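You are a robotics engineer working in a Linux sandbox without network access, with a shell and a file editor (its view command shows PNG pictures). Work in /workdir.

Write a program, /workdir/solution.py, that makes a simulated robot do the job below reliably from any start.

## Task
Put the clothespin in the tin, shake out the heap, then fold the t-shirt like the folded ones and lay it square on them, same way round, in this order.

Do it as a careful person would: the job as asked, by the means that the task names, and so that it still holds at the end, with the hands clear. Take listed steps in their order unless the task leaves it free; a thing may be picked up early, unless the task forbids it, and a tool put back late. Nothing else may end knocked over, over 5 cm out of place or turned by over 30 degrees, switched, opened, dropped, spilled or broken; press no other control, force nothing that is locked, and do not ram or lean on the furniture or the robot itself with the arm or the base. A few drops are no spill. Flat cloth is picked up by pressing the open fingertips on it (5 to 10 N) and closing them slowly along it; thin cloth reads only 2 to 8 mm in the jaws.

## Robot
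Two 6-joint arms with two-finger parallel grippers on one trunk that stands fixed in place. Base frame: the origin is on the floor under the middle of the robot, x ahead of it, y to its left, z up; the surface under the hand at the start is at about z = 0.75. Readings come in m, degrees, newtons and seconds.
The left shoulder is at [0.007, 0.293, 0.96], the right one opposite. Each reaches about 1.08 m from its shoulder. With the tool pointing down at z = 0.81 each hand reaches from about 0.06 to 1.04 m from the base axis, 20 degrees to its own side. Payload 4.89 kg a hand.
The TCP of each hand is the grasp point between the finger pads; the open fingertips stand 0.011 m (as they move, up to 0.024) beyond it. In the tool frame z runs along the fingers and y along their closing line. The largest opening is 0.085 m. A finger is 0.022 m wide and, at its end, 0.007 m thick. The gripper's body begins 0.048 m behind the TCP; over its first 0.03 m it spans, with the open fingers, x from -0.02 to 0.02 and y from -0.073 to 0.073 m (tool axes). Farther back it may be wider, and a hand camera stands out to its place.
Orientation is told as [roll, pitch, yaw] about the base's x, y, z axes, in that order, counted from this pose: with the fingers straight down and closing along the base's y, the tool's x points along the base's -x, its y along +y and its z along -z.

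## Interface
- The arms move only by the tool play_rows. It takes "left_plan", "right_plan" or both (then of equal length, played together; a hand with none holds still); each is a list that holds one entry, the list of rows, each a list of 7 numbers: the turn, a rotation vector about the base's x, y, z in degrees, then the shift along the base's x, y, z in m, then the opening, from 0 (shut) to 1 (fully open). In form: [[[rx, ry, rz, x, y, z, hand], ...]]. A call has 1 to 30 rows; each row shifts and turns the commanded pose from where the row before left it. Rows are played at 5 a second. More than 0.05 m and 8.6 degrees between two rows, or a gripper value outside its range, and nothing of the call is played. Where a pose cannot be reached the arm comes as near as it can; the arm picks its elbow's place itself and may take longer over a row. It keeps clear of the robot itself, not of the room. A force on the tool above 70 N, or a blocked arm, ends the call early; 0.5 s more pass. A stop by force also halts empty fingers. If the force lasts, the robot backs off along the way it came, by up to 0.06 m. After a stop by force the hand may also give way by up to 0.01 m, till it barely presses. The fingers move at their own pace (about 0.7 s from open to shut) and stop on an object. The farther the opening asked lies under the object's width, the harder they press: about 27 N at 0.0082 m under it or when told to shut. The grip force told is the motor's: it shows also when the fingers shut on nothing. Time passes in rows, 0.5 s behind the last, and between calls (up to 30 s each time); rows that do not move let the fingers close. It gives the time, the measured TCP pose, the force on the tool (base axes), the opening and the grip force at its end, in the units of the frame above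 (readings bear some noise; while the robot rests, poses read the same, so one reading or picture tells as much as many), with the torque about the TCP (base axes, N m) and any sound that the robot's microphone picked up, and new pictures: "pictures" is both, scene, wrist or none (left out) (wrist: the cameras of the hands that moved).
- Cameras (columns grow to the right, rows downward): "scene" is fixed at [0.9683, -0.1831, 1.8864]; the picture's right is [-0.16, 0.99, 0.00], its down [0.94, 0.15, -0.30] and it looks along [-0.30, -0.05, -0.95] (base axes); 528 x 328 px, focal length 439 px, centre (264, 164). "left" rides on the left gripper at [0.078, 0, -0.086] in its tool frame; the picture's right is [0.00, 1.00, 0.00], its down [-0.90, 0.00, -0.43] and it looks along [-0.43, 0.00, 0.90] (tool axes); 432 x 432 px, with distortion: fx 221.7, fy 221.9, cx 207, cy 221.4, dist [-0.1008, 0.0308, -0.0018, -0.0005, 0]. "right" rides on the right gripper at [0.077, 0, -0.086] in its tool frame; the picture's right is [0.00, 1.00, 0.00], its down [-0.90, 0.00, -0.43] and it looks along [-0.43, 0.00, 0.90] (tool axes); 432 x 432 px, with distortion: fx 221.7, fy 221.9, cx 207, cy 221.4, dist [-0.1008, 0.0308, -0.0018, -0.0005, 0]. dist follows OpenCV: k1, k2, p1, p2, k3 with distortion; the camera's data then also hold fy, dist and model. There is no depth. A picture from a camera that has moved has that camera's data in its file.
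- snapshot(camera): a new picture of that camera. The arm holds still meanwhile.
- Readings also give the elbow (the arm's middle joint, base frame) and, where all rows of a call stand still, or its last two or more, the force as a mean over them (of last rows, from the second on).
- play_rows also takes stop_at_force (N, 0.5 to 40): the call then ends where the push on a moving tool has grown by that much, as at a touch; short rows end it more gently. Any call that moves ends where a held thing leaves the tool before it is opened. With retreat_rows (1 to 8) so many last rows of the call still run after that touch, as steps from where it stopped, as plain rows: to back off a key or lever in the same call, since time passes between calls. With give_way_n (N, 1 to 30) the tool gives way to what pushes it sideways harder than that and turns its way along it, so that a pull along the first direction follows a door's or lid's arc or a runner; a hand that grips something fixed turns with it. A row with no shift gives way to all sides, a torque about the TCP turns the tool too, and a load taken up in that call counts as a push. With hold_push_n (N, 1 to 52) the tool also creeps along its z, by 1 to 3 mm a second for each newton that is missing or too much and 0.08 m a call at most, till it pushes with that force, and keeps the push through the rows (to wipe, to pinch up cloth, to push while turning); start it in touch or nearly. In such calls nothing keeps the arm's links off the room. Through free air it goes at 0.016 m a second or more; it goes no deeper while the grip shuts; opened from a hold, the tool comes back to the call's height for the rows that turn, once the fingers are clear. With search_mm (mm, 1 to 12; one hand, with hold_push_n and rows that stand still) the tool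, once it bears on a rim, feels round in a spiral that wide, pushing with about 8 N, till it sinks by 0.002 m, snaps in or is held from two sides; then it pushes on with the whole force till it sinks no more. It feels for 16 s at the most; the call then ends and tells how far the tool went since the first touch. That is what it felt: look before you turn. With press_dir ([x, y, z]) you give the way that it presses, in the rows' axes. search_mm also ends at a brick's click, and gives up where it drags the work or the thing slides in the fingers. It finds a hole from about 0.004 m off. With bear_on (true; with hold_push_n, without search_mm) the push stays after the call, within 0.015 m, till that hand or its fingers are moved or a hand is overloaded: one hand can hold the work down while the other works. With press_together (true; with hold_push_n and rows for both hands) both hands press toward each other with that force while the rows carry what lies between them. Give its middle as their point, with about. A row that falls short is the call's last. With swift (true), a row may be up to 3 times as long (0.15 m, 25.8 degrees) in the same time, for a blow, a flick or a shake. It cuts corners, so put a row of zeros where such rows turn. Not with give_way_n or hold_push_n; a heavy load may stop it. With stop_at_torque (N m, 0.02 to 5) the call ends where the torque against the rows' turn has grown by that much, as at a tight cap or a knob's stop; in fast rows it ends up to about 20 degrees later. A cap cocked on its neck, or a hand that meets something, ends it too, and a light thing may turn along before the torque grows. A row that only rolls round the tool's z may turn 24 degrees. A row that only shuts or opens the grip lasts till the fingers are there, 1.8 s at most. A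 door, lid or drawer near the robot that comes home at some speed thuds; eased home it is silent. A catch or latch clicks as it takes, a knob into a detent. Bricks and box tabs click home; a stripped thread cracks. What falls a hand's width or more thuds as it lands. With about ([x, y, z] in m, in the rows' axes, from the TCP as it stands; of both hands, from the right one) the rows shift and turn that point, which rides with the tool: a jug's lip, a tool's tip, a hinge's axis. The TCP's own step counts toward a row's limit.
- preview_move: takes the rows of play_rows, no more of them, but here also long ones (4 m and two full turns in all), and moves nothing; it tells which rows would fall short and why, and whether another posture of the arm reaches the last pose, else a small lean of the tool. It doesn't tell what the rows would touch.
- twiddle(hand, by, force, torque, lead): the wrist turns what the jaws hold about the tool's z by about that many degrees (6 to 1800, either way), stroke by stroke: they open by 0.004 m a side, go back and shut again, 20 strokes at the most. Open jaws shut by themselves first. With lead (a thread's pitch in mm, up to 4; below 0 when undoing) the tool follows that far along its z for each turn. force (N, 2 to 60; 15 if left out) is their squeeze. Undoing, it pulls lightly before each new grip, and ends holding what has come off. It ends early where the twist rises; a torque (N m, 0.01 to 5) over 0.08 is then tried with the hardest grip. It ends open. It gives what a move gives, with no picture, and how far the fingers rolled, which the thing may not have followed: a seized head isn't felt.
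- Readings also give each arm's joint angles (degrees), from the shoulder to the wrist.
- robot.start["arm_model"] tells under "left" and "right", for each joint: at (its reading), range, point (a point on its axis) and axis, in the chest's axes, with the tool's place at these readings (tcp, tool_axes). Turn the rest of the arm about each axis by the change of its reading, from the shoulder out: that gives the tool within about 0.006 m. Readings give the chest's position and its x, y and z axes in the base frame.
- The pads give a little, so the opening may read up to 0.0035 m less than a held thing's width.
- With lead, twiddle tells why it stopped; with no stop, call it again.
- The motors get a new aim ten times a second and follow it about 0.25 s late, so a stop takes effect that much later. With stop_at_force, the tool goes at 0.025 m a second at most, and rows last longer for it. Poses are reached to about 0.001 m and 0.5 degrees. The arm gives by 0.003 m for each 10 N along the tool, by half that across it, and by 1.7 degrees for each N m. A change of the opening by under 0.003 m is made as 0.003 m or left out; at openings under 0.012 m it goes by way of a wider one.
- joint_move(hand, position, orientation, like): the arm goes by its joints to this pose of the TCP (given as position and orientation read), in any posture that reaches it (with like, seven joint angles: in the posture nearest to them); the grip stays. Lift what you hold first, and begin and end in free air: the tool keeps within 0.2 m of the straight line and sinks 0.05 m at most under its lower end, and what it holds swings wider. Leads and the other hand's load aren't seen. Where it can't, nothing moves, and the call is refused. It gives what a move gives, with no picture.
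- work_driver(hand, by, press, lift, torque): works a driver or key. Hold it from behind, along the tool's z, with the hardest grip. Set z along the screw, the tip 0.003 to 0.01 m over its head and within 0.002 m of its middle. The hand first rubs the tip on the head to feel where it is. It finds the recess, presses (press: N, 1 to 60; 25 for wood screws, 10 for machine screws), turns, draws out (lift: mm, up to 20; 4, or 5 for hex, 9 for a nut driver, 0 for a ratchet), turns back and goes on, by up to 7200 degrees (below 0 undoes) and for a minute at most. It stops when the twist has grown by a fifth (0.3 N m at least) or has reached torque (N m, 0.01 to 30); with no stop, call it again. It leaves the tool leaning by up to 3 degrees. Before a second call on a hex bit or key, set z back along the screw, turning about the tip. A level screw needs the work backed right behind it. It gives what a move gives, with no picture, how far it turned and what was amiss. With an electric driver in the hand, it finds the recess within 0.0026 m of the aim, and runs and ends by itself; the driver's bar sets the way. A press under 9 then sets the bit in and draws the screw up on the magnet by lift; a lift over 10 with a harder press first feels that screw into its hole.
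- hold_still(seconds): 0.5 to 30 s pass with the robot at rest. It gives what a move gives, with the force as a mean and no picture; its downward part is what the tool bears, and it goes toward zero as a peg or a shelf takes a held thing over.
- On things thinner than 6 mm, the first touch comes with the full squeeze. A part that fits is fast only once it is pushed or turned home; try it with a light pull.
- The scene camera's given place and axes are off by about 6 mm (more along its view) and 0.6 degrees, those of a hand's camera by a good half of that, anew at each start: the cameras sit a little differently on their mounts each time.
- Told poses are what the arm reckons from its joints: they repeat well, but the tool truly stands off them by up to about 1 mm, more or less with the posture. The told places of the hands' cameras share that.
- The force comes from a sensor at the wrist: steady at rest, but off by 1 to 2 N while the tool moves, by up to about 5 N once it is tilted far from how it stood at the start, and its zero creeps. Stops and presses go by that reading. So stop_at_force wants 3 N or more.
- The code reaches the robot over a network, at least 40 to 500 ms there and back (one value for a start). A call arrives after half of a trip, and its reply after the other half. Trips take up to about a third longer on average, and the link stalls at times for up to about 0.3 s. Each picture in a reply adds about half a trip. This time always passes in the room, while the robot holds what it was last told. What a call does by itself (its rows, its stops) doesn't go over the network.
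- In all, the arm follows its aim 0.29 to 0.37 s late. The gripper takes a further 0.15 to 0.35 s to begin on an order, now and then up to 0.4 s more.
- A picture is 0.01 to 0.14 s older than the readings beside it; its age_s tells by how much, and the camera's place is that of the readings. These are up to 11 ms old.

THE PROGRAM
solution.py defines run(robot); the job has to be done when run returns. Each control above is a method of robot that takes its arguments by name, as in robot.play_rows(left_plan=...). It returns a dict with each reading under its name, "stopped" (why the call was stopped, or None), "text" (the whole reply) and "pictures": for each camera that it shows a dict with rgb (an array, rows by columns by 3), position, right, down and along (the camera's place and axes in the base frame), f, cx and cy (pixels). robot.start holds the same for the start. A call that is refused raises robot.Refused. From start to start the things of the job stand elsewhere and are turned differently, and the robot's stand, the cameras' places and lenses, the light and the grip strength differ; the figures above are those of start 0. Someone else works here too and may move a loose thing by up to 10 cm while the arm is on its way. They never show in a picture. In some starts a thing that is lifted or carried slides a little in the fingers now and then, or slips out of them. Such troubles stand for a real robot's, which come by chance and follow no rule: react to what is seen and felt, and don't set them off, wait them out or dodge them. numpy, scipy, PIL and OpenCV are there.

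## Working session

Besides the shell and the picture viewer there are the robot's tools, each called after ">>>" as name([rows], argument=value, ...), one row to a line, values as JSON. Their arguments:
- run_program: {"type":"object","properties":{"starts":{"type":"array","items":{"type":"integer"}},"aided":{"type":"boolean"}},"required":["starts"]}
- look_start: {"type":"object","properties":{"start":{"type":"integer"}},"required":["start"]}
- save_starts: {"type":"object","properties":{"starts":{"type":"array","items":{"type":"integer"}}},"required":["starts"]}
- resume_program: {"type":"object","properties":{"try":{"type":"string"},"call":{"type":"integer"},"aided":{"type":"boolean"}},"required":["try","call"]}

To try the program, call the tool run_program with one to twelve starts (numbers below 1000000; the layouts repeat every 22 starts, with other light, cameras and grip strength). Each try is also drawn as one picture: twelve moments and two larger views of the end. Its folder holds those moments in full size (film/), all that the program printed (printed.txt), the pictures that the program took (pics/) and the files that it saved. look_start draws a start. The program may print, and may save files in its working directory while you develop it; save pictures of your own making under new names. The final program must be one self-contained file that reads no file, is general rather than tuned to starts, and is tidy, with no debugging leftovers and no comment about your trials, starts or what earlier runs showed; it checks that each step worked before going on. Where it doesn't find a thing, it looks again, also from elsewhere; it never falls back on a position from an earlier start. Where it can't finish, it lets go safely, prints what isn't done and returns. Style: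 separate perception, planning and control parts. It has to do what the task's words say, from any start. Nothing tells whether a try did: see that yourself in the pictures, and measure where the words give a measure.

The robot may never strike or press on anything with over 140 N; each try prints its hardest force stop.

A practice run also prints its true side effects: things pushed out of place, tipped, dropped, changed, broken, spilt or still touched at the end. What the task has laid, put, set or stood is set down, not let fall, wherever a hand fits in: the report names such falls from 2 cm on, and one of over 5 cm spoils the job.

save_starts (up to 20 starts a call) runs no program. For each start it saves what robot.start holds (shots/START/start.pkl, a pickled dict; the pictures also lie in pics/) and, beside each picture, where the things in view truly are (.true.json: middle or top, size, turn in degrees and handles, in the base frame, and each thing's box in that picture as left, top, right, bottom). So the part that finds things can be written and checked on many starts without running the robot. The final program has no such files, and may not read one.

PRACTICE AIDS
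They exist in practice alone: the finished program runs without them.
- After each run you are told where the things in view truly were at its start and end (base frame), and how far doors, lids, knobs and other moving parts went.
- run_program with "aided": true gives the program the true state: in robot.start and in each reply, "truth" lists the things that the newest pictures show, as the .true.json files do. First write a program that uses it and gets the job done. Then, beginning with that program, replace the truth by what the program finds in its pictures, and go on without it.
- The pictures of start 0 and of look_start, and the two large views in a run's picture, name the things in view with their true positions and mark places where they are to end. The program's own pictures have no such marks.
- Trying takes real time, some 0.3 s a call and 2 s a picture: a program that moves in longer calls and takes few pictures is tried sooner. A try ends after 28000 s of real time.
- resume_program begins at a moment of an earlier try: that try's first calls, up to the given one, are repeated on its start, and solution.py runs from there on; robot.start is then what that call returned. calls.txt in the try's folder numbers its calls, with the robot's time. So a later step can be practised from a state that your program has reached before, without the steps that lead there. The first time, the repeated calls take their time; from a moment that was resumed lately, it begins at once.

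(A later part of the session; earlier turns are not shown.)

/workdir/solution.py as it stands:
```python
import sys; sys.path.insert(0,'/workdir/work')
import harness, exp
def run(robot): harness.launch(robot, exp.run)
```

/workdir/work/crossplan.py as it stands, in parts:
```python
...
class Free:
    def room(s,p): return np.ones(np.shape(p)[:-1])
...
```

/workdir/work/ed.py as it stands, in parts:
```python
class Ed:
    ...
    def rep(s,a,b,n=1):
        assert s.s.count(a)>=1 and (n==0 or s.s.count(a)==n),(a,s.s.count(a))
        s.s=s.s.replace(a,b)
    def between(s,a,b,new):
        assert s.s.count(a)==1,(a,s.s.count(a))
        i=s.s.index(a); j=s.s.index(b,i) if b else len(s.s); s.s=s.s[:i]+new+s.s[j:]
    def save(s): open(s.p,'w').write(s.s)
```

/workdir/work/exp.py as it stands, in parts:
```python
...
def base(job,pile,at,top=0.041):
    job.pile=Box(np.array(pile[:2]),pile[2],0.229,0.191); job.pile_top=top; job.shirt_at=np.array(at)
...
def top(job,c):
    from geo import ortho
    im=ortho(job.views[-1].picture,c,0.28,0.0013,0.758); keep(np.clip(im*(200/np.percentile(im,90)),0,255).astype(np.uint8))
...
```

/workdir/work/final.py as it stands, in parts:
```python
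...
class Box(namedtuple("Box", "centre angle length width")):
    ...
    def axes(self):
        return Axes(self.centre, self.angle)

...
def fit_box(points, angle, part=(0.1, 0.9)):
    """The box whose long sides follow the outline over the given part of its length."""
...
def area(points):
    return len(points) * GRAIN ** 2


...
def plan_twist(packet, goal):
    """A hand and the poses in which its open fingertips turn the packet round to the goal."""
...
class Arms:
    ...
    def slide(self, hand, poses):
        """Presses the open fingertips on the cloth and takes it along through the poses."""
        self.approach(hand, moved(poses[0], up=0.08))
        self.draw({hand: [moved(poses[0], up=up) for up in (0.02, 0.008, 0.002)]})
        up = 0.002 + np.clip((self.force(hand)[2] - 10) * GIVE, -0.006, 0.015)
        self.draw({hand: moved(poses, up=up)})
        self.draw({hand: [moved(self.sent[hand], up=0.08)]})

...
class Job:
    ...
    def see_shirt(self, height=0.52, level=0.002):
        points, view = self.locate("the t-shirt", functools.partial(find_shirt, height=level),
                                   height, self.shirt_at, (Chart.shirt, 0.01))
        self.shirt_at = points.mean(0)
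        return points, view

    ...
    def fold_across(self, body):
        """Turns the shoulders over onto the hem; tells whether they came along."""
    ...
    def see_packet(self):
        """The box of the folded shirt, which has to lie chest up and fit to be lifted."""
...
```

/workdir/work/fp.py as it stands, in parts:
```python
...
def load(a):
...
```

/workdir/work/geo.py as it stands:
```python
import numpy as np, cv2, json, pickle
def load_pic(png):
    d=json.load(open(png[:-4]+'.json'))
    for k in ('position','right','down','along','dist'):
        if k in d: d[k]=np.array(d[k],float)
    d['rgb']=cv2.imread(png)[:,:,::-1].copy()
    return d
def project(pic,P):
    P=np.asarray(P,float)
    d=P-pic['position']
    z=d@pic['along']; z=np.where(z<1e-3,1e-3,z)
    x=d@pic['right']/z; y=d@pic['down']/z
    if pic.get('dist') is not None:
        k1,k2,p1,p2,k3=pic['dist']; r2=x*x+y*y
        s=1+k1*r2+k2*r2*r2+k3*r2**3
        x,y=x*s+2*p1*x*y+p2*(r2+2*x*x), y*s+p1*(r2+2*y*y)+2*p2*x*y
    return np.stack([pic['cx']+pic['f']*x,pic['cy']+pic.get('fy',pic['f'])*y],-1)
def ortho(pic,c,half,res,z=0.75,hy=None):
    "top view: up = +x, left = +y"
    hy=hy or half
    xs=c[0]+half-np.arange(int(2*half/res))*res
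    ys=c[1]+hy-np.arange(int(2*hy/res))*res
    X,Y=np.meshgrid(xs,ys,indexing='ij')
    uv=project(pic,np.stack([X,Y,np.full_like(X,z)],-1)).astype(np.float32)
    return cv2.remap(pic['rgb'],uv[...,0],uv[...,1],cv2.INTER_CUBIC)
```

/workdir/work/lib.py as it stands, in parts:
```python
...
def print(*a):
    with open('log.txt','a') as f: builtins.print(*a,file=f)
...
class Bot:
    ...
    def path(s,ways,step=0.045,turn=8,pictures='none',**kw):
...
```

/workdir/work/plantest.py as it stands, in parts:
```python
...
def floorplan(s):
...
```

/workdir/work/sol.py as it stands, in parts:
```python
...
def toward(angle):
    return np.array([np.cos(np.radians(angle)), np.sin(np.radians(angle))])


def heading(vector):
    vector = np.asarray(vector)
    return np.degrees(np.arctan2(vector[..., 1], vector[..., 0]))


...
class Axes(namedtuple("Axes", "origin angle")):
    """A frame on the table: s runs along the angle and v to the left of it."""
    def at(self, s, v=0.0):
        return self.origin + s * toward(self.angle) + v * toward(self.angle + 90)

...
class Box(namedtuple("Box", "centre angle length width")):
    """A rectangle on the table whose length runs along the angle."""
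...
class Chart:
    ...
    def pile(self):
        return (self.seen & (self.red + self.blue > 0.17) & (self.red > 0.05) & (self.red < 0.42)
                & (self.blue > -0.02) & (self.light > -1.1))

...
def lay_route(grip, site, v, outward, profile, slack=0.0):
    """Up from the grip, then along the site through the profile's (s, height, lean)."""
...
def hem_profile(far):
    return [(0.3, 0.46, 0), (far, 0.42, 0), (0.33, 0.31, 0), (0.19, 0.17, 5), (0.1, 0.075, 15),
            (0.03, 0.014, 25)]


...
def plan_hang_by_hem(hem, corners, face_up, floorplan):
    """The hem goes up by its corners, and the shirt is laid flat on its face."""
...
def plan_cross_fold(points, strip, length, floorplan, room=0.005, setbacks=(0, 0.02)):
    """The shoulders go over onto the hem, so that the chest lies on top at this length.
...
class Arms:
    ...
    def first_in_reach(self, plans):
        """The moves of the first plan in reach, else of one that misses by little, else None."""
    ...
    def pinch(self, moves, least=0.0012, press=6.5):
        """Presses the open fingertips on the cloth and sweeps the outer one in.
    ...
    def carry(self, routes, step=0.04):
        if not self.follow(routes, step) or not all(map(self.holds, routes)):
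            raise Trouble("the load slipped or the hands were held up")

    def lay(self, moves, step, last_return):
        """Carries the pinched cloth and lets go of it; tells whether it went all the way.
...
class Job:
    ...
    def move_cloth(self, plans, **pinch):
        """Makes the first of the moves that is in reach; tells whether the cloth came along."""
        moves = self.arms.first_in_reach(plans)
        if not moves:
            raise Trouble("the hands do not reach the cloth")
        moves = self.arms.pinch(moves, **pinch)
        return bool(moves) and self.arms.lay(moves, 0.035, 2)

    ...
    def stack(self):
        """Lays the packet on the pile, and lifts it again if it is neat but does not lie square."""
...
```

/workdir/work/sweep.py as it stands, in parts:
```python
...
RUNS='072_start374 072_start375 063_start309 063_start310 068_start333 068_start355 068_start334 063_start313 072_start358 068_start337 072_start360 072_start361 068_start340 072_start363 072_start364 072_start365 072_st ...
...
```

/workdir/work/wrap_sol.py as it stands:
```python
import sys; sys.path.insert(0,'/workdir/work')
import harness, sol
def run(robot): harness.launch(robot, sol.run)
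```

>>> resume_program(try="072_start375", call=63)

```text
start 375: the program ran to its end; ended at 109 s after 23 calls; force stops 0; side effects: none; picture: runs/073_start375/film.png
truly, at the start (base frame, m): clothespin middle [0.676, -0.416, 0.758], turned 114.0 degrees; peg tin top [0.867, -0.736, 0.754], turned -91.0 degrees; blue t-shirt middle [0.644, -0.066, 0.782], its own corners (two of the hem, then the upper outer ends) [[0.648, -0.145, 0.751], [0.64, -0.073, 0.751], [0.742, -0.017, 0.751], [0.567, -0.121, 0.751]], the middle of its top edge [0.667, 0.018, 0.755], 21% lying open; sponge middle [0.82, 0.05, 0.766]; folded t-shirt middle [0.66, -0.756, 0.781], turned -89.0 degrees; folded t-shirt middle [0.659, -0.765, 0.76], turned -92.0 degrees; pencil middle [0.9, -0.04, 0.754], turned -2.0 degrees
truly, at the end (base frame, m): clothespin middle [0.873, -0.734, 0.762], turned 90.0 degrees; peg tin top [0.867, -0.736, 0.754], turned -91.0 degrees; blue t-shirt middle [0.762, -0.372, 0.755], its own corners (two of the hem, then the upper outer ends) [[0.626, -0.607, 0.752], [0.498, -0.317, 0.755], [0.761, -0.182, 0.751], [0.899, -0.483, 0.751]], the middle of its top edge [0.942, -0.289, 0.752], 92% lying open
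```

>>> resume_program(try="072_start375", call=63)

```text
start 375: the program ran to its end; ended at 109 s after 23 calls; force stops 0; side effects: none; picture: runs/074_start375/film.png
truly, at the start (base frame, m): clothespin middle [0.676, -0.416, 0.758], turned 114.0 degrees; peg tin top [0.867, -0.736, 0.754], turned -91.0 degrees; blue t-shirt middle [0.644, -0.066, 0.782], its own corners (two of the hem, then the upper outer ends) [[0.648, -0.145, 0.751], [0.64, -0.073, 0.751], [0.742, -0.017, 0.751], [0.567, -0.121, 0.751]], the middle of its top edge [0.667, 0.018, 0.755], 21% lying open; sponge middle [0.82, 0.05, 0.766]; folded t-shirt middle [0.66, -0.756, 0.781], turned -89.0 degrees; folded t-shirt middle [0.659, -0.765, 0.76], turned -92.0 degrees; pencil middle [0.9, -0.04, 0.754], turned -2.0 degrees
truly, at the end (base frame, m): clothespin middle [0.873, -0.734, 0.762], turned 90.0 degrees; peg tin top [0.867, -0.736, 0.754], turned -91.0 degrees; blue t-shirt middle [0.761, -0.37, 0.755], its own corners (two of the hem, then the upper outer ends) [[0.626, -0.61, 0.752], [0.503, -0.32, 0.755], [0.752, -0.173, 0.751], [0.905, -0.494, 0.751]], the middle of its top edge [0.941, -0.287, 0.752], 93% lying open
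```

>>> resume_program(try="072_start375", call=63)

```text
start 375: the program ran to its end; ended at 109 s after 23 calls; force stops 0; side effects: none; picture: runs/075_start375/film.png
truly, at the start (base frame, m): clothespin middle [0.676, -0.416, 0.758], turned 114.0 degrees; peg tin top [0.867, -0.736, 0.754], turned -91.0 degrees; blue t-shirt middle [0.644, -0.066, 0.782], its own corners (two of the hem, then the upper outer ends) [[0.648, -0.145, 0.751], [0.64, -0.073, 0.751], [0.742, -0.017, 0.751], [0.567, -0.121, 0.751]], the middle of its top edge [0.667, 0.018, 0.755], 21% lying open; sponge middle [0.82, 0.05, 0.766]; folded t-shirt middle [0.66, -0.756, 0.781], turned -89.0 degrees; folded t-shirt middle [0.659, -0.765, 0.76], turned -92.0 degrees; pencil middle [0.9, -0.04, 0.754], turned -2.0 degrees
truly, at the end (base frame, m): clothespin middle [0.873, -0.734, 0.762], turned 90.0 degrees; peg tin top [0.867, -0.736, 0.754], turned -91.0 degrees; blue t-shirt middle [0.759, -0.373, 0.757], its own corners (two of the hem, then the upper outer ends) [[0.626, -0.608, 0.752], [0.505, -0.317, 0.758], [0.761, -0.141, 0.755], [0.938, -0.521, 0.751]], the middle of its top edge [0.885, -0.307, 0.752], 89% lying open
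```

```bash
cd /workdir; python3 -c "
import cv2,numpy as np
cv2.imwrite('work/o.png',np.hstack([cv2.imread('runs/%03d_start375/shots.png'%n) for n in (73,74,75)]))"; grep -h ' \* ' runs/07[345]_start375/log.txt | cut -c1-250
```

```text
  * variant hang375(job,0.44)
  * area 0.086067 hem Axes(origin=array([ 0.61 , -0.466]), angle=12)
  * body Box(centre=array([ 0.729, -0.445]), angle=np.float64(9.9669629771327), length=np.float64(0.2609614339096464), width=np.float64(0.31568467167312725)) 1.0447366740969513 False
  * area 0.133542 Box(centre=array([ 0.76 , -0.376]), angle=np.float64(23.37762957398004), length=np.float64(0.4114879558391212), width=np.float64(0.3186625907394738)) 1.0184264393531048 True
  * variant hang375(job,0.41)
  * area 0.08613900000000001 hem Axes(origin=array([ 0.609, -0.466]), angle=12)
  * body Box(centre=array([ 0.729, -0.445]), angle=np.float64(9.960913810195118), length=np.float64(0.2608144385898455), width=np.float64(0.31529014852245396)) 1.047509075808595 False
  * area 0.135684 Box(centre=array([ 0.756, -0.376]), angle=np.float64(24.04857834666296), length=np.float64(0.4169136381802492), width=np.float64(0.3184681063852271)) 1.0219192746078822 True
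  * variant hang375(job,0.38)
  * area 0.086031 hem Axes(origin=array([ 0.61 , -0.466]), angle=12)
  * body Box(centre=array([ 0.729, -0.445]), angle=np.float64(10.192252810429933), length=np.float64(0.260996315836155), width=np.float64(0.3156847482916094)) 1.0441598597610302 False
  * area 0.131031 Box(centre=array([ 0.743, -0.383]), angle=np.float64(24.056510382379507), length=np.float64(0.38706659445517394), width=np.float64(0.3195380443131426)) 1.0594142035753302 False
```

View /workdir/work/o.png

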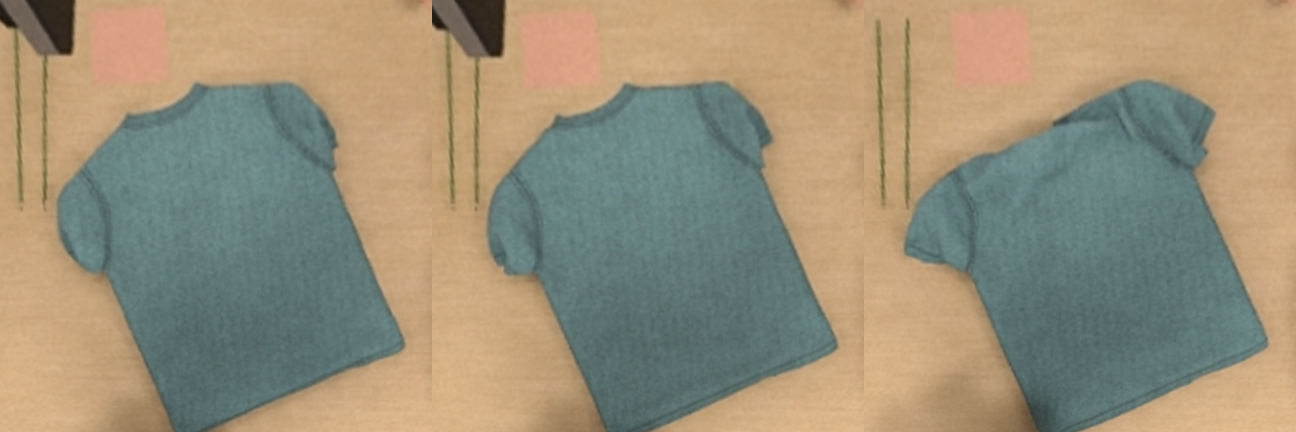

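```bash
cd /workdir; cat >> work/exp.py <<'E'
def slide375(job,ds,dv,turn,at=0.0,go=False):
    import pickle
    base(job,(0.661,-0.755,1.9),(0.757,-0.376)); job.floorplan=pickle.load(open('/workdir/work/fp_072_start375.pkl','rb'))
    points,_=job.see_shirt(level=0.008); strip=fit_box(points,23); top(job,strip.centre)
    a=strip._replace(centre=strip.axes.at(at)); goal=a._replace(centre=a.axes.at(ds,dv),angle=a.angle+turn)
    job.arms.slide(*plan_twist(a,goal))
    points,_=job.see_shirt(level=0.008); s2=fit_box(points,23); top(job,strip.centre); sol.print(strip,'->',s2,area(points)/s2.length/s2.width)
    if go:
        job.fold_across(s2); job.see_packet(); top(job,job.shirt_at)
E
cat > work/queue.txt <<'E'
slide375(job,-0.01,0.025,5,0.0,True)
slide375(job,-0.02,0.05,12,0.04,True)
E
sed -n 139,142p runs/072_start375/calls.txt
```

```text
139 192.4 s preview_move
140 193.3 s play_rows
141 193.4 s snapshot
142 198.5 s play_rows
```

>>> resume_program(try="072_start375", call=140)

```text
start 375: the program ran to its end; ended at 225 s after 28 calls; force stops 0; side effects: stem was pushed out of place; picture: runs/076_start375/film.png
truly, at the start (base frame, m): clothespin middle [0.676, -0.416, 0.758], turned 114.0 degrees; peg tin top [0.867, -0.736, 0.754], turned -91.0 degrees; blue t-shirt middle [0.644, -0.066, 0.782], its own corners (two of the hem, then the upper outer ends) [[0.648, -0.145, 0.751], [0.64, -0.073, 0.751], [0.742, -0.017, 0.751], [0.567, -0.121, 0.751]], the middle of its top edge [0.667, 0.018, 0.755], 21% lying open; sponge middle [0.82, 0.05, 0.766]; folded t-shirt middle [0.66, -0.756, 0.781], turned -89.0 degrees; folded t-shirt middle [0.659, -0.765, 0.76], turned -92.0 degrees; pencil middle [0.9, -0.04, 0.754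], turned -2.0 degrees
truly, at the end (base frame, m): clothespin middle [0.873, -0.734, 0.762], turned 90.0 degrees; peg tin top [0.867, -0.736, 0.754], turned -91.0 degrees; blue t-shirt middle [0.613, -0.424, 0.767], its own corners (two of the hem, then the upper outer ends) [[0.558, -0.502, 0.769], [0.52, -0.428, 0.763], [0.628, -0.382, 0.756], [0.676, -0.465, 0.77]], the middle of its top edge [0.506, -0.485, 0.752], 27% lying open; paper square middle [0.906, -0.257, 0.751], its own corners [[0.846, -0.219, 0.75], [0.868, -0.316, 0.751], [0.965, -0.295, 0.75], [0.944, -0.197, 0.751]], 100% lying open; folded t-shirt middle [0.66, -0.756, 0.781], turned -89.0 degrees
truly, parts that move: glue gun trigger slides from 0 (shut) to 12 (open) mm: -0 at the start, -0 to -0 on the way, -0 at the end
```

>>> resume_program(try="072_start375", call=140)

```text
start 375: the program ran to its end; ended at 223 s after 27 calls; force stops 0; side effects: stem was pushed out of place; picture: runs/077_start375/film.png
truly, at the start (base frame, m): clothespin middle [0.676, -0.416, 0.758], turned 114.0 degrees; peg tin top [0.867, -0.736, 0.754], turned -91.0 degrees; blue t-shirt middle [0.644, -0.066, 0.782], its own corners (two of the hem, then the upper outer ends) [[0.648, -0.145, 0.751], [0.64, -0.073, 0.751], [0.742, -0.017, 0.751], [0.567, -0.121, 0.751]], the middle of its top edge [0.667, 0.018, 0.755], 21% lying open; sponge middle [0.82, 0.05, 0.766]; folded t-shirt middle [0.66, -0.756, 0.781], turned -89.0 degrees; folded t-shirt middle [0.659, -0.765, 0.76], turned -92.0 degrees; pencil middle [0.9, -0.04, 0.754], turned -2.0 degrees
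truly, at the end (base frame, m): clothespin middle [0.873, -0.734, 0.762], turned 90.0 degrees; peg tin top [0.867, -0.736, 0.754], turned -91.0 degrees; blue t-shirt middle [0.607, -0.43, 0.767], its own corners (two of the hem, then the upper outer ends) [[0.564, -0.51, 0.766], [0.513, -0.444, 0.759], [0.616, -0.39, 0.755], [0.66, -0.447, 0.771]], the middle of its top edge [0.509, -0.508, 0.752], 27% lying open; paper square middle [0.871, -0.218, 0.751], its own corners [[0.807, -0.189, 0.75], [0.842, -0.282, 0.751], [0.936, -0.248, 0.75], [0.901, -0.154, 0.751]], 100% lying open; folded t-shirt middle [0.66, -0.756, 0.781], turned -89.0 degrees
```

```bash
cd /workdir; python3 -c "
import cv2,numpy as np
cv2.imwrite('work/o.png',np.vstack([cv2.imread('runs/%03d_start375/shots.png'%n) for n in (76,77)]))"; grep -h ' \* ' runs/07[67]_start375/log.txt | cut -c1-350
```

```text
  * variant slide375(job,-0.01,0.025,5,0.0,True)
  * Box(centre=array([ 0.756, -0.377]), angle=np.float64(22.63851749070666), length=np.float64(0.41964398234118094), width=np.float64(0.18299849094106013)) -> Box(centre=array([ 0.745, -0.361]), angle=np.float64(27.30643213758504), length=np.float64(0.4149624404144338), width=np.float64(0.18111205835649696)) 0.9599399418130062
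  * strip Box(centre=array([ 0.746, -0.361]), angle=np.float64(27.100574718973615), length=np.float64(0.4151380973108082), width=np.float64(0.18111334580414218)) 0.9589284353624941
  * packet Box(centre=array([ 0.608, -0.43 ]), angle=np.float64(-147.23601651715842), length=np.float64(0.20817459280282757), width=np.float64(0.18268491368048204)) 0.9593914541566495 0.00820236938074631 0.8677252998821848
  * variant slide375(job,-0.02,0.05,12,0.04,True)
  * Box(centre=array([ 0.756, -0.376]), angle=np.float64(22.49408786740013), length=np.float64(0.4193834303372682), width=np.float64(0.18357692806206666)) -> Box(centre=array([ 0.731, -0.347]), angle=np.float64(35.956272268429714), length=np.float64(0.4135168501485329), width=np.float64(0.18260832162242743)) 0.956475333774469
  * strip Box(centre=array([ 0.731, -0.346]), angle=np.float64(36.009808295072155), length=np.float64(0.4140984594436091), width=np.float64(0.18240647141107375)) 0.9569037981262667
  * packet Box(centre=array([ 0.605, -0.437]), angle=np.float64(-142.0363638337305), length=np.float64(0.21253387799793355), width=np.float64(0.1769664385069578)) 0.9614647458010747 0.011997598246938121 0.8569713033527229
```

View /workdir/work/o.png

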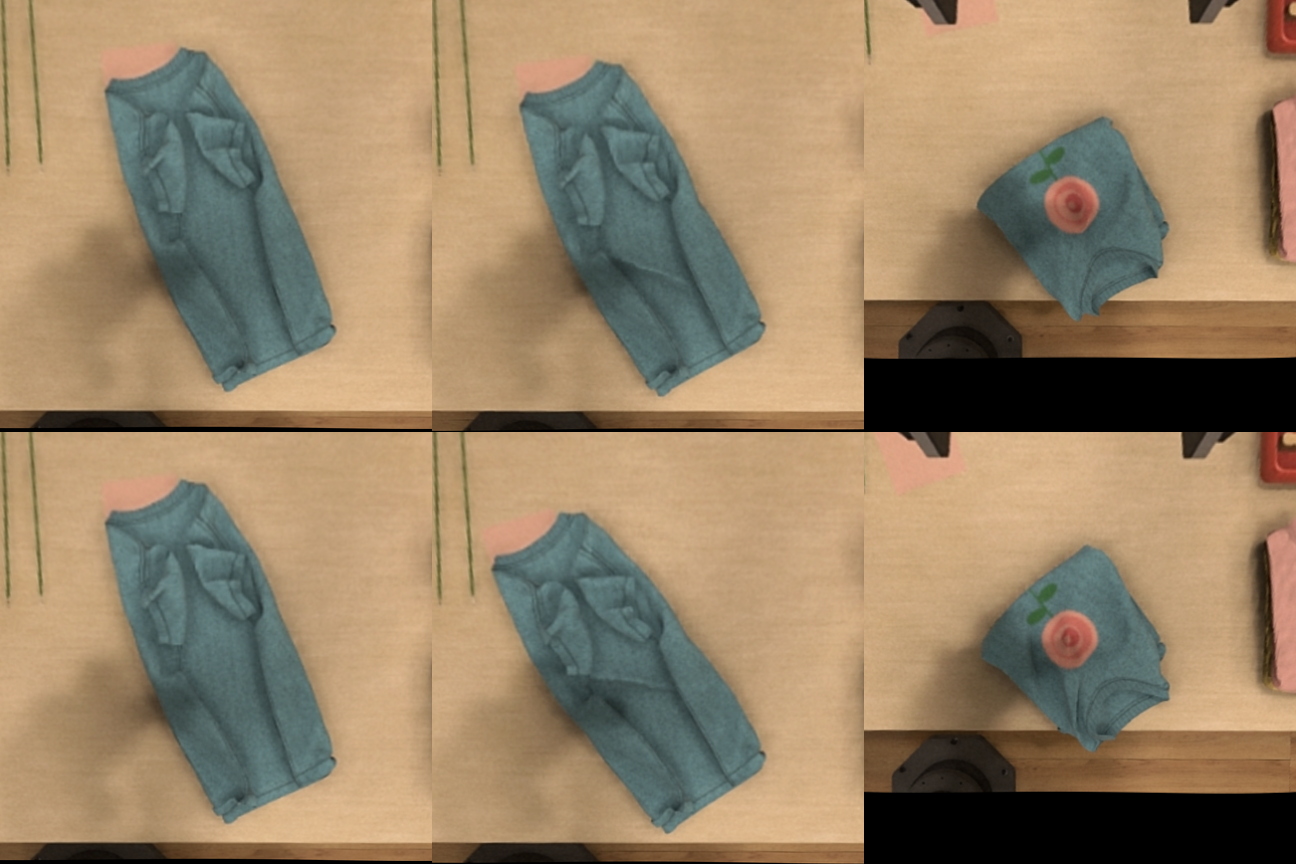

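```bash
cd /workdir; ls runs/076_start375/film runs/076_start375/pics | head -40; grep -v preview runs/076_start375/log.txt | cut -c1-200 | sed -n 8,40p
```

```text
runs/076_start375/film:
00_77s.png
01_110s.png
02_123s.png
03_132s.png
04_139s.png
05_149s.png
06_165s.png
07_174s.png
08_184s.png
09_194s.png
10_219s.png
11_225s.png

runs/076_start375/pics:
170_right.json
170_right.png
178_right.json
178_right.png
182_right.json
182_right.png
187_left.json
187_left.png
188_right.json
188_right.png
197_right.json
197_right.png
#8 201.6 w5 n2 draw<slide<slide375 R [0.738, -0.357, 0.84] [0, 0, -62] F[-0.3, -0.1, 0.2] o0.0799 
#10 203.5 w2 n5 travel<look<look L [0.521, 0.3, 1.06] [0, 0, 0] F[-0.7, 0.2, -0.1] o0.0852 R [0.803, -0.378, 1.179] [0, 5, 0] F[0.5, 0.4, -0.3] o0.0852 
#11 snapshot {'camera': 'right'} view<look<look<locate
  * Box(centre=array([ 0.756, -0.377]), angle=np.float64(22.63851749070666), length=np.float64(0.41964398234118094), width=np.float64(0.18299849094106013)) -> Box(centre=array([ 0.745, -0.361]), angle
#13 204.7 w1 n1 travel<look<look L [0.519, 0.301, 1.06] [0, 0, 0] F[-0.8, -0.5, -0.2] o0.0852 R [0.792, -0.366, 1.177] [0, 5, 0] F[0.5, -0.1, 0.3] o0.0852 
#14 snapshot {'camera': 'right'} view<look<look<locate
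  * strip Box(centre=array([ 0.746, -0.361]), angle=np.float64(27.100574718973615), length=np.float64(0.4151380973108082), width=np.float64(0.18111334580414218)) 0.9589284353624941
#18 209.1 w3 n9 travel<pinch<move_cloth L [0.892, -0.205, 0.856] [0, -42, -48] F[-1.5, 1.2, -0.7] o0.0439 R [0.952, -0.323, 0.853] [1, 0, 117] F[0.1, -0.4, 0.6] o0.0439 
#19 snapshot {'camera': 'left'} view<pinch<move_cloth
#20 snapshot {'camera': 'right'} view<pinch<move_cloth
#21 210.9 w5 n4 pinch<move_cloth<fold_across L [0.893, -0.205, 0.778] [0, -42, -48] F[-2.7, 1.1, 3.2] o0.0439 R [0.951, -0.323, 0.774] [0, 0, 117] F[0.3, -0.4, 1.7] o0.0439 
#22 213.2 w16 n3 draw<pinch<move_cloth L [0.876, -0.217, 0.779] [0, -42, -48] F[-1.1, 0.6, 1.8] o0.0019 R [0.931, -0.333, 0.776] [0, 0, 117] F[0.5, -0.1, 2.5] o0.0019 STOP stopped in row 3 (right hand
      > stopped in row 3 (right hand): the held thing left the tool; the commanded pose is now the measured one
#23 214.2 w8 n1 draw<pinch<move_cloth L [0.876, -0.218, 0.779] [0, -42, -48] F[-1.7, 2.3, 5.6] o0.0019 R [0.932, -0.333, 0.776] [0, 0, 117] F[-1.2, 0.1, 5.5] o0.0019 
#24 219.1 w28 n20 lay<move_cloth<fold_across L [0.482, -0.432, 0.794] [3, -10, -78] F[0.2, -0.9, 0.7] o0.0019 R [0.53, -0.539, 0.792] [-30, 0, 117] F[0.0, -0.7, 2.1] o0.0019 
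#25 221.0 w9 n6 draw<lay<move_cloth L [0.471, -0.436, 0.894] [3, -12, -78] F[-0.6, -0.4, 0.3] o0.0307 R [0.504, -0.552, 0.892] [-30, 0, 117] F[-0.7, -0.7, 1.4] o0.0307 
#27 224.7 w2 n9 travel<look<look L [0.52, 0.3, 1.06] [0, 0, 0] F[-0.4, -0.6, 0.4] o0.0852 R [0.707, -0.417, 1.055] [0, 7, 0] F[0.1, 0.1, -0.2] o0.0852 
#28 snapshot {'camera': 'right'} view<look<look<locate
  * packet Box(centre=array([ 0.608, -0.43 ]), angle=np.float64(-147.23601651715842), length=np.float64(0.20817459280282757), width=np.float64(0.18268491368048204)) 0.9593914541566495 0.00820236938074
END Sat Dec 26 08:41:41 2026 wall 109
```

View /workdir/runs/076_start375/film.png

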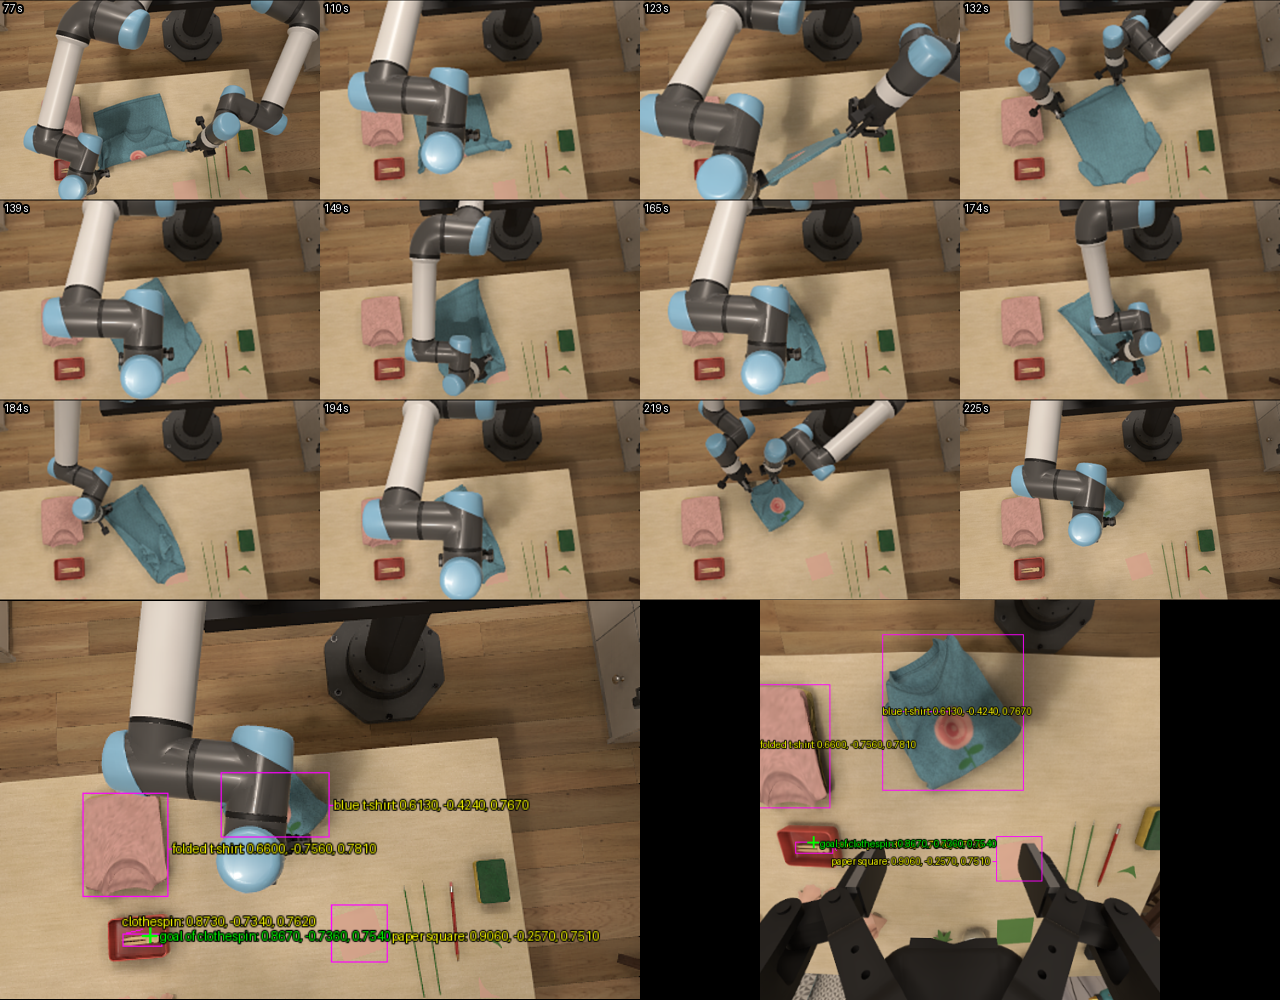

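```bash
cd /workdir; sed -n 98,112p runs/072_start375/log.txt | grep -v preview | cut -c1-200; cat > work/t2.py <<'E'
import sys,glob,pickle; sys.path.insert(0,'/workdir/work')
from geo import *; import sol
from sol import *
f=pickle.load(open('/workdir/work/fp_072_start375.pkl','rb'))
d='/workdir/runs/072_start375/pics/'
c=np.array([0.8,-0.17]); ims=[]
for n in (48,105,*range(106,119)):
    g=glob.glob(d+'%03d_*.png'%n)
    if g: ims.append(cv2.resize(ortho(load_pic(g[0]),c,0.1,0.0007,0.752)[:,:,::-1].copy(),(300,300)))
t=np.arange(-0.1,0.1,0.2/300); g=np.stack(np.meshgrid(c[0]+t,c[1]+t,indexing='ij'),-1); r=f.room(g)[::-1,::-1]
ims.append(np.dstack([np.where(r<=0,0,np.where(r<0.009,100,255)).astype(np.uint8)]*3))
cv2.imwrite('/workdir/work/o.png',np.hstack(ims))
E
python3 work/t2.py
```

```text
  * bulge 0.09535707293414547
#91 143.3 w2 n5 travel<pinch<move_cloth L [0.52, 0.396, 1.06] [0, 0, 0] F[-1.2, -0.5, 0.2] o0.0852 R [0.81, -0.154, 0.852] [0, 0, 24] F[0.2, -0.2, 0.2] o0.0444 
#92 snapshot {'camera': 'right'} view<pinch<move_cloth
#93 144.9 w8 n4 pinch<move_cloth<fold_side R [0.811, -0.154, 0.773] [0, 0, 24] F[0.0, 0.1, 4.4] o0.0449 
#94 146.3 w21 n3 draw<pinch<move_cloth R [0.82, -0.174, 0.775] [0, 0, 24] F[-0.4, 1.6, 4.1] o0.0031 
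#95 148.6 w37 n7 lay<move_cloth<fold_side R [0.86, -0.311, 0.786] [30, 0, 24] F[0.3, 1.2, 0.5] o0.0031 
#96 150.5 w22 n6 draw<lay<move_cloth R [0.868, -0.338, 0.886] [30, 0, 24] F[0.7, 0.5, 0.7] o0.0312 
#98 152.3 w5 n5 travel<look<look L [0.52, 0.3, 1.06] [0, 0, 0] F[-1.0, -0.3, -0.3] o0.0852 R [0.807, -0.375, 1.178] [0, 5, 0] F[0.4, 0.1, -0.2] o0.0852 
#99 snapshot {'camera': 'right'} view<look<look<locate
  * bulge 0.052052601871548504
```

View /workdir/work/o.png

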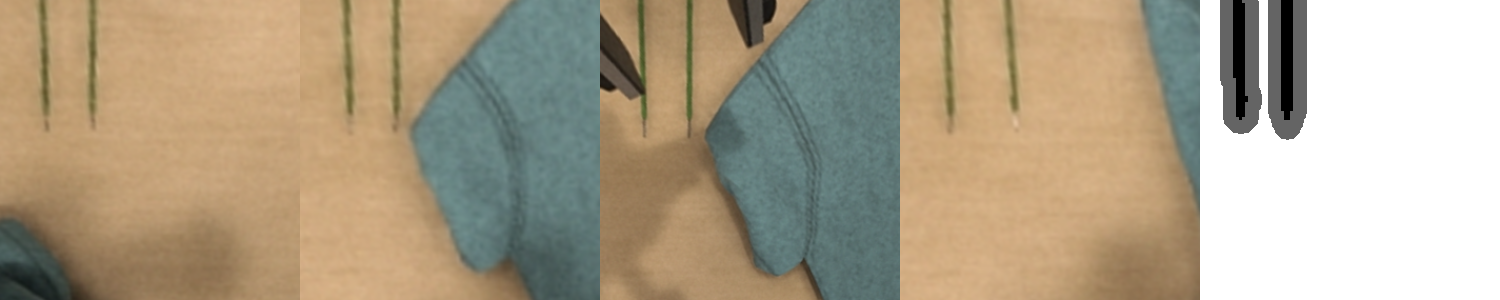

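```bash
cd /workdir; cat > work/lens.py <<'E'
import sys,glob,re
import numpy as np
R=[]
for f in sorted(sum((glob.glob('/workdir/runs/%s*/log.txt'%a) for a in sys.argv[1:]),[])):
    t=open(f).read()
    P=re.findall(r'\* packet .*?length=np.float64\((.*?)\), width=np.float64\((.*?)\)',t); Q=re.findall(r'\* pile .*?length=np.float64\((.*?)\), width=np.float64\((.*?)\)',t)
    if len(P)<2: continue
    r=[float(x) for x in (Q[0][0],P[0][0],P[-1][0],Q[0][1],P[0][1],P[-1][1])]; R.append(r); print(f.split('/')[-2],np.round(r,3))
print(np.mean(R,0).round(4),np.std(R,0).round(4))
E
python3 work/lens.py 063 068 072
```

```text
063_start308 [0.228 0.219 0.222 0.19  0.176 0.178]
063_start309 [0.226 0.241 0.231 0.188 0.192 0.199]
063_start310 [0.229 0.223 0.222 0.191 0.179 0.181]
063_start313 [0.228 0.234 0.224 0.189 0.173 0.182]
063_start325 [0.229 0.235 0.229 0.191 0.18  0.181]
063_start326 [0.228 0.217 0.223 0.19  0.182 0.181]
063_start328 [0.226 0.211 0.215 0.189 0.192 0.196]
063_start329 [0.224 0.215 0.206 0.186 0.172 0.179]
068_start330 [0.232 0.219 0.234 0.193 0.184 0.191]
068_start333 [0.228 0.227 0.223 0.19  0.176 0.182]
068_start334 [0.229 0.233 0.23  0.191 0.194 0.205]
068_start337 [0.229 0.229 0.224 0.191 0.181 0.191]
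068_start339 [0.228 0.239 0.225 0.191 0.2   0.202]
068_start340 [0.228 0.221 0.226 0.19  0.187 0.185]
068_start342 [0.224 0.225 0.215 0.188 0.175 0.188]
068_start344 [0.228 0.226 0.233 0.19  0.18  0.186]
068_start350 [0.231 0.24  0.242 0.193 0.189 0.198]
068_start355 [0.23  0.233 0.225 0.192 0.177 0.184]
068_start356 [0.227 0.224 0.22  0.19  0.18  0.191]
072_start358 [0.225 0.231 0.229 0.188 0.18  0.186]
072_start360 [0.223 0.219 0.211 0.186 0.174 0.178]
072_start361 [0.223 0.229 0.21  0.186 0.178 0.175]
072_start363 [0.225 0.221 0.217 0.187 0.187 0.195]
072_start364 [0.226 0.226 0.219 0.189 0.182 0.191]
072_start365 [0.226 0.218 0.209 0.19  0.181 0.185]
072_start366 [0.224 0.226 0.215 0.188 0.179 0.174]
072_start368 [0.227 0.22  0.222 0.19  0.188 0.19 ]
072_start371 [0.234 0.232 0.236 0.195 0.193 0.195]
072_start372 [0.226 0.219 0.212 0.189 0.179 0.19 ]
072_start374 [0.227 0.218 0.224 0.19  0.186 0.179]
072_start375 [0.223 0.214 0.216 0.186 0.193 0.192]
[0.2272 0.2252 0.2222 0.1896 0.1828 0.1875] [0.0026 0.0078 0.0083 0.0021 0.0069 0.0079]
```

```bash
cd /workdir; cp work/sol.py work/old.py; cat work/ed.py; python3 - <<'E'
import sys; sys.path.insert(0,'/workdir/work')
from ed import Ed
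e=Ed()
e.rep('''def hem_profile(far):
    return [(0.3, 0.46, 0), (far, 0.42, 0), (0.33, 0.31, 0), (0.19, 0.17, 5), (0.1, 0.075, 15),
            (0.03, 0.014, 25)]
''','''def hem_profiles(site, floorplan):
    """The collar is swung out beyond its place and drawn back; less far where things lie there."""
    beyond = Box(site.at(0.48), site.angle, 0.08, 0.2)
    for far in (0.47, 0.435, 0.41) if floorplan.room(beyond.points()).min() > 0 else (0.435, 0.41):
        yield [(0.3, 0.46, 0), (far, 0.42, 0), (0.33, 0.31, 0), (0.19, 0.17, 5), (0.1, 0.075, 15),
               (0.03, 0.014, 25)]
''')
e.rep('''            for far in (0.47, 0.44, 0.41, 0.38):
                outward = site.angle + (0 if face_up else 180)
                tasks = [(grip, lay_route(grip, site, side * half, outward, hem_profile(far), 0.02))
''','''            for profile in hem_profiles(site, floorplan):
                outward = site.angle + (0 if face_up else 180)
                tasks = [(grip, lay_route(grip, site, side * half, outward, profile, 0.02))
''')
e.rep('''        clear = floorplan.room(fingers).min(1) > 0.009
''','''        clear = floorplan.room(fingers).min(1) > 0.015
''')
e.rep('np.minimum(room, inland + 0.012)','np.minimum(room, inland + 0.018)')
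e.rep('''    def move_cloth(self, plans, **pinch):''','''    def move_cloth(self, plans):''')
e.rep('''        moves = self.arms.pinch(moves, **pinch)
        return bool(moves) and self.arms.lay(moves, 0.035, 2)''','''        moves = self.arms.pinch(moves)
        return bool(moves) and self.arms.lay(moves, 0.035, 2)''')
e.rep('''        plans = plan_cross_fold(points, strip, self.pile.length + 0.012, self.floorplan)
        folded = self.move_cloth(plans, least=0.0015, press=8.5)
        if folded:
''','''        moves = self.arms.first_in_reach(
            plan_cross_fold(points, strip, self.pile.length + 0.017, self.floorplan))
        if not moves:
            self.arms.slide(*plan_twist(strip, nearer(strip)))
            return False
        moves = self.arms.pinch(moves, 0.0015, 8.5)
        folded = bool(moves) and self.arms.lay(moves, 0.035, 2)
        if folded:
''')
e.rep('''self.fold_across, body), 4)''','''self.fold_across, body), 5)''')
e.rep('''def plan_twist(packet, goal):''','''def nearer(box):
    """The box, a little nearer to the spot that both hands reach best."""
    return box._replace(centre=box.centre + 0.035 * toward(heading((0.55, 0) - box.centre)))


def plan_twist(packet, goal):''')
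e.rep('strip.points(), strip, 0.24, floorplan','strip.points(), strip, 0.245, floorplan')
e.save()
E
cat > work/hemplan.py <<'E'
import sys,glob,re,time,pickle,os; sys.path.insert(0,'/workdir/work')
import numpy as np, sol, itertools
from fp import load
from sweep import RUNS
def one(a):
    f=load(a)[0]; L=open(glob.glob('/workdir/runs/'+a+'*')[0]+'/log.txt').read()
    m=re.search(r'hem Axes\(origin=array\((\[.*?\])\), angle=(\d+)\).*\n.*body.* (True|False)',L); hem=sol.Axes(np.array(eval(m[1])),int(m[2]))
    t=time.time(); seen=[]; o=sol.hem_profiles
    def hp(site,fl):
        for p in o(site,fl): seen.append((site,p[1][0])); yield p
    sol.hem_profiles=hp
    P=next(sol.plan_hang_by_hem(hem,[hem.at(0,0.158),hem.at(0,-0.158)],m[3]=='True',f),None); sol.hem_profiles=o
    return 'L%2d %s %s %d far %s tried %d'%(int(a[9:])%22,a,np.round(seen[-1][0].origin,3),seen[-1][0].angle,seen[-1][1],len(seen))+' %.0fs'%(time.time()-t)+(' lean %s'%[round(np.linalg.norm(P[h].carry[:,4:6],axis=1).max()) for h in P] if P else ' NONE')
if __name__=='__main__':
    from multiprocessing import Pool
    for r in Pool(2).imap(one,sys.argv[1:] or RUNS): print(r,flush=True)
E
time python3 work/hemplan.py
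```

```text
class Ed:
    def __init__(s,p='/workdir/work/sol.py'): s.p=p; s.s=open(p).read()
    def rep(s,a,b,n=1):
        assert s.s.count(a)>=1 and (n==0 or s.s.count(a)==n),(a,s.s.count(a))
        s.s=s.s.replace(a,b)
    def between(s,a,b,new):
        assert s.s.count(a)==1,(a,s.s.count(a))
        i=s.s.index(a); j=s.s.index(b,i) if b else len(s.s); s.s=s.s[:i]+new+s.s[j:]
    def save(s): open(s.p,'w').write(s.s)
L 0 072_start374 [ 0.583 -0.307] 20 far 0.435 tried 1 6s lean [40, 40]
L 1 072_start375 [ 0.553 -0.471] 25 far 0.435 tried 1 41s lean [46, 32]
L 1 063_start309 [ 0.544 -0.474] 25 far 0.435 tried 1 39s lean [44, 30]
L 2 063_start310 [ 0.526 -0.148] 10 far 0.435 tried 1 4s lean [30, 32]
L 3 068_start333 [ 0.252 -0.067] 10 far 0.435 tried 1 4s lean [25, 15]
L 3 068_start355 [ 0.253 -0.065] 10 far 0.435 tried 1 5s lean [25, 15]
L 4 068_start334 [0.28  0.063] 20 far 0.435 tried 1 5s lean [18, 25]
L 5 063_start313 [ 0.385 -0.024] 10 far 0.435 tried 1 5s lean [25, 25]
L 6 072_start358 [ 0.441 -0.26 ] 10 far 0.435 tried 1 5s lean [26, 25]
L 7 068_start337 [ 0.435 -0.152] 5 far 0.47 tried 1 4s lean [26, 25]
L 8 072_start360 [ 0.441 -0.174] 10 far 0.47 tried 1 6s lean [25, 25]
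L 9 072_start361 [0.411 0.215] 25 far 0.435 tried 1 16s lean [15, 62]
L10 068_start340 [ 0.575 -0.201] 10 far 0.435 tried 1 6s lean [44, 38]
L11 072_start363 [ 0.633 -0.159] 10 far 0.435 tried 1 5s lean [54, 56]
L12 072_start364 [ 0.394 -0.217] 10 far 0.435 tried 1 6s lean [25, 17]
L13 072_start365 [ 0.478 -0.171] 5 far 0.435 tried 1 5s lean [30, 25]
L14 072_start366 [ 0.337 -0.157] 10 far 0.435 tried 1 5s lean [25, 15]
L15 049_start235 [ 0.473 -0.026] -5 far 0.47 tried 1 3s lean [34, 25]
L16 072_start368 [ 0.524 -0.02 ] 5 far 0.435 tried 1 5s lean [28, 34]
L17 063_start325 [ 0.505 -0.146] 20 far 0.435 tried 1 6s lean [25, 32]
L18 063_start326 [ 0.525 -0.019] 0 far 0.47 tried 1 5s lean [40, 36]
L19 072_start371 [ 0.443 -0.071] 10 far 0.47 tried 1 5s lean [25, 26]
L20 072_start372 [0.37  0.294] 20 far 0.435 tried 1 110s lean [15, 60]
L21 063_start329 [ 0.422 -0.119] -5 far 0.47 tried 1 5s lean [32, 25]
real	3m31.644s
user	5m15.520s
sys	0m2.348s
```

```bash
cd /workdir; python3 - <<'E'
import sys; sys.path.insert(0,'/workdir/work')
from ed import Ed
e=Ed()
e.between('def hem_profiles(site, floorplan):','def clear_of_things','''def hem_profile(far):
    """The collar swings out only just beyond its place, lest it drag what lies there."""
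    return [(0.3, 0.46, 0), (far, 0.42, 0), (0.33, 0.31, 0), (0.19, 0.17, 5), (0.1, 0.075, 15),
            (0.03, 0.014, 25)]


''')
e.rep('''            for profile in hem_profiles(site, floorplan):
                outward = site.angle + (0 if face_up else 180)
                tasks = [(grip, lay_route(grip, site, side * half, outward, profile, 0.02))
''','''            for far in (0.44, 0.41):
                outward = site.angle + (0 if face_up else 180)
                tasks = [(grip, lay_route(grip, site, side * half, outward, hem_profile(far), 0.02))
''')
e.save()
E
diff work/old.py work/sol.py | head -90; cp work/wrap_sol.py solution.py
```

```text
418c418
<                                             np.minimum(room, inland + 0.012),
---
>                                             np.minimum(room, inland + 0.018),
839a840
>     """The collar swings out only just beyond its place, lest it drag what lies there."""
850c851
<         clear = floorplan.room(fingers).min(1) > 0.009
---
>         clear = floorplan.room(fingers).min(1) > 0.015
902c903
<         return any(plan_cross_fold(strip.points(), strip, 0.24, floorplan, 0.01, (0,)))
---
>         return any(plan_cross_fold(strip.points(), strip, 0.245, floorplan, 0.01, (0,)))
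929c930
<             for far in (0.47, 0.44, 0.41, 0.38):
---
>             for far in (0.44, 0.41):
984a986,990
> def nearer(box):
>     """The box, a little nearer to the spot that both hands reach best."""
>     return box._replace(centre=box.centre + 0.035 * toward(heading((0.55, 0) - box.centre)))
> 
> 
1535c1541
<     def move_cloth(self, plans, **pinch):
---
>     def move_cloth(self, plans):
1540c1546
<         moves = self.arms.pinch(moves, **pinch)
---
>         moves = self.arms.pinch(moves)
1595,1596c1601,1607
<         plans = plan_cross_fold(points, strip, self.pile.length + 0.012, self.floorplan)
<         folded = self.move_cloth(plans, least=0.0015, press=8.5)
---
>         moves = self.arms.first_in_reach(
>             plan_cross_fold(points, strip, self.pile.length + 0.017, self.floorplan))
>         if not moves:
>             self.arms.slide(*plan_twist(strip, nearer(strip)))
>             return False
>         moves = self.arms.pinch(moves, 0.0015, 8.5)
>         folded = bool(moves) and self.arms.lay(moves, 0.035, 2)
1606c1617
<         self.attempt(functools.partial(self.fold_across, body), 4)
---
>         self.attempt(functools.partial(self.fold_across, body), 5)
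```

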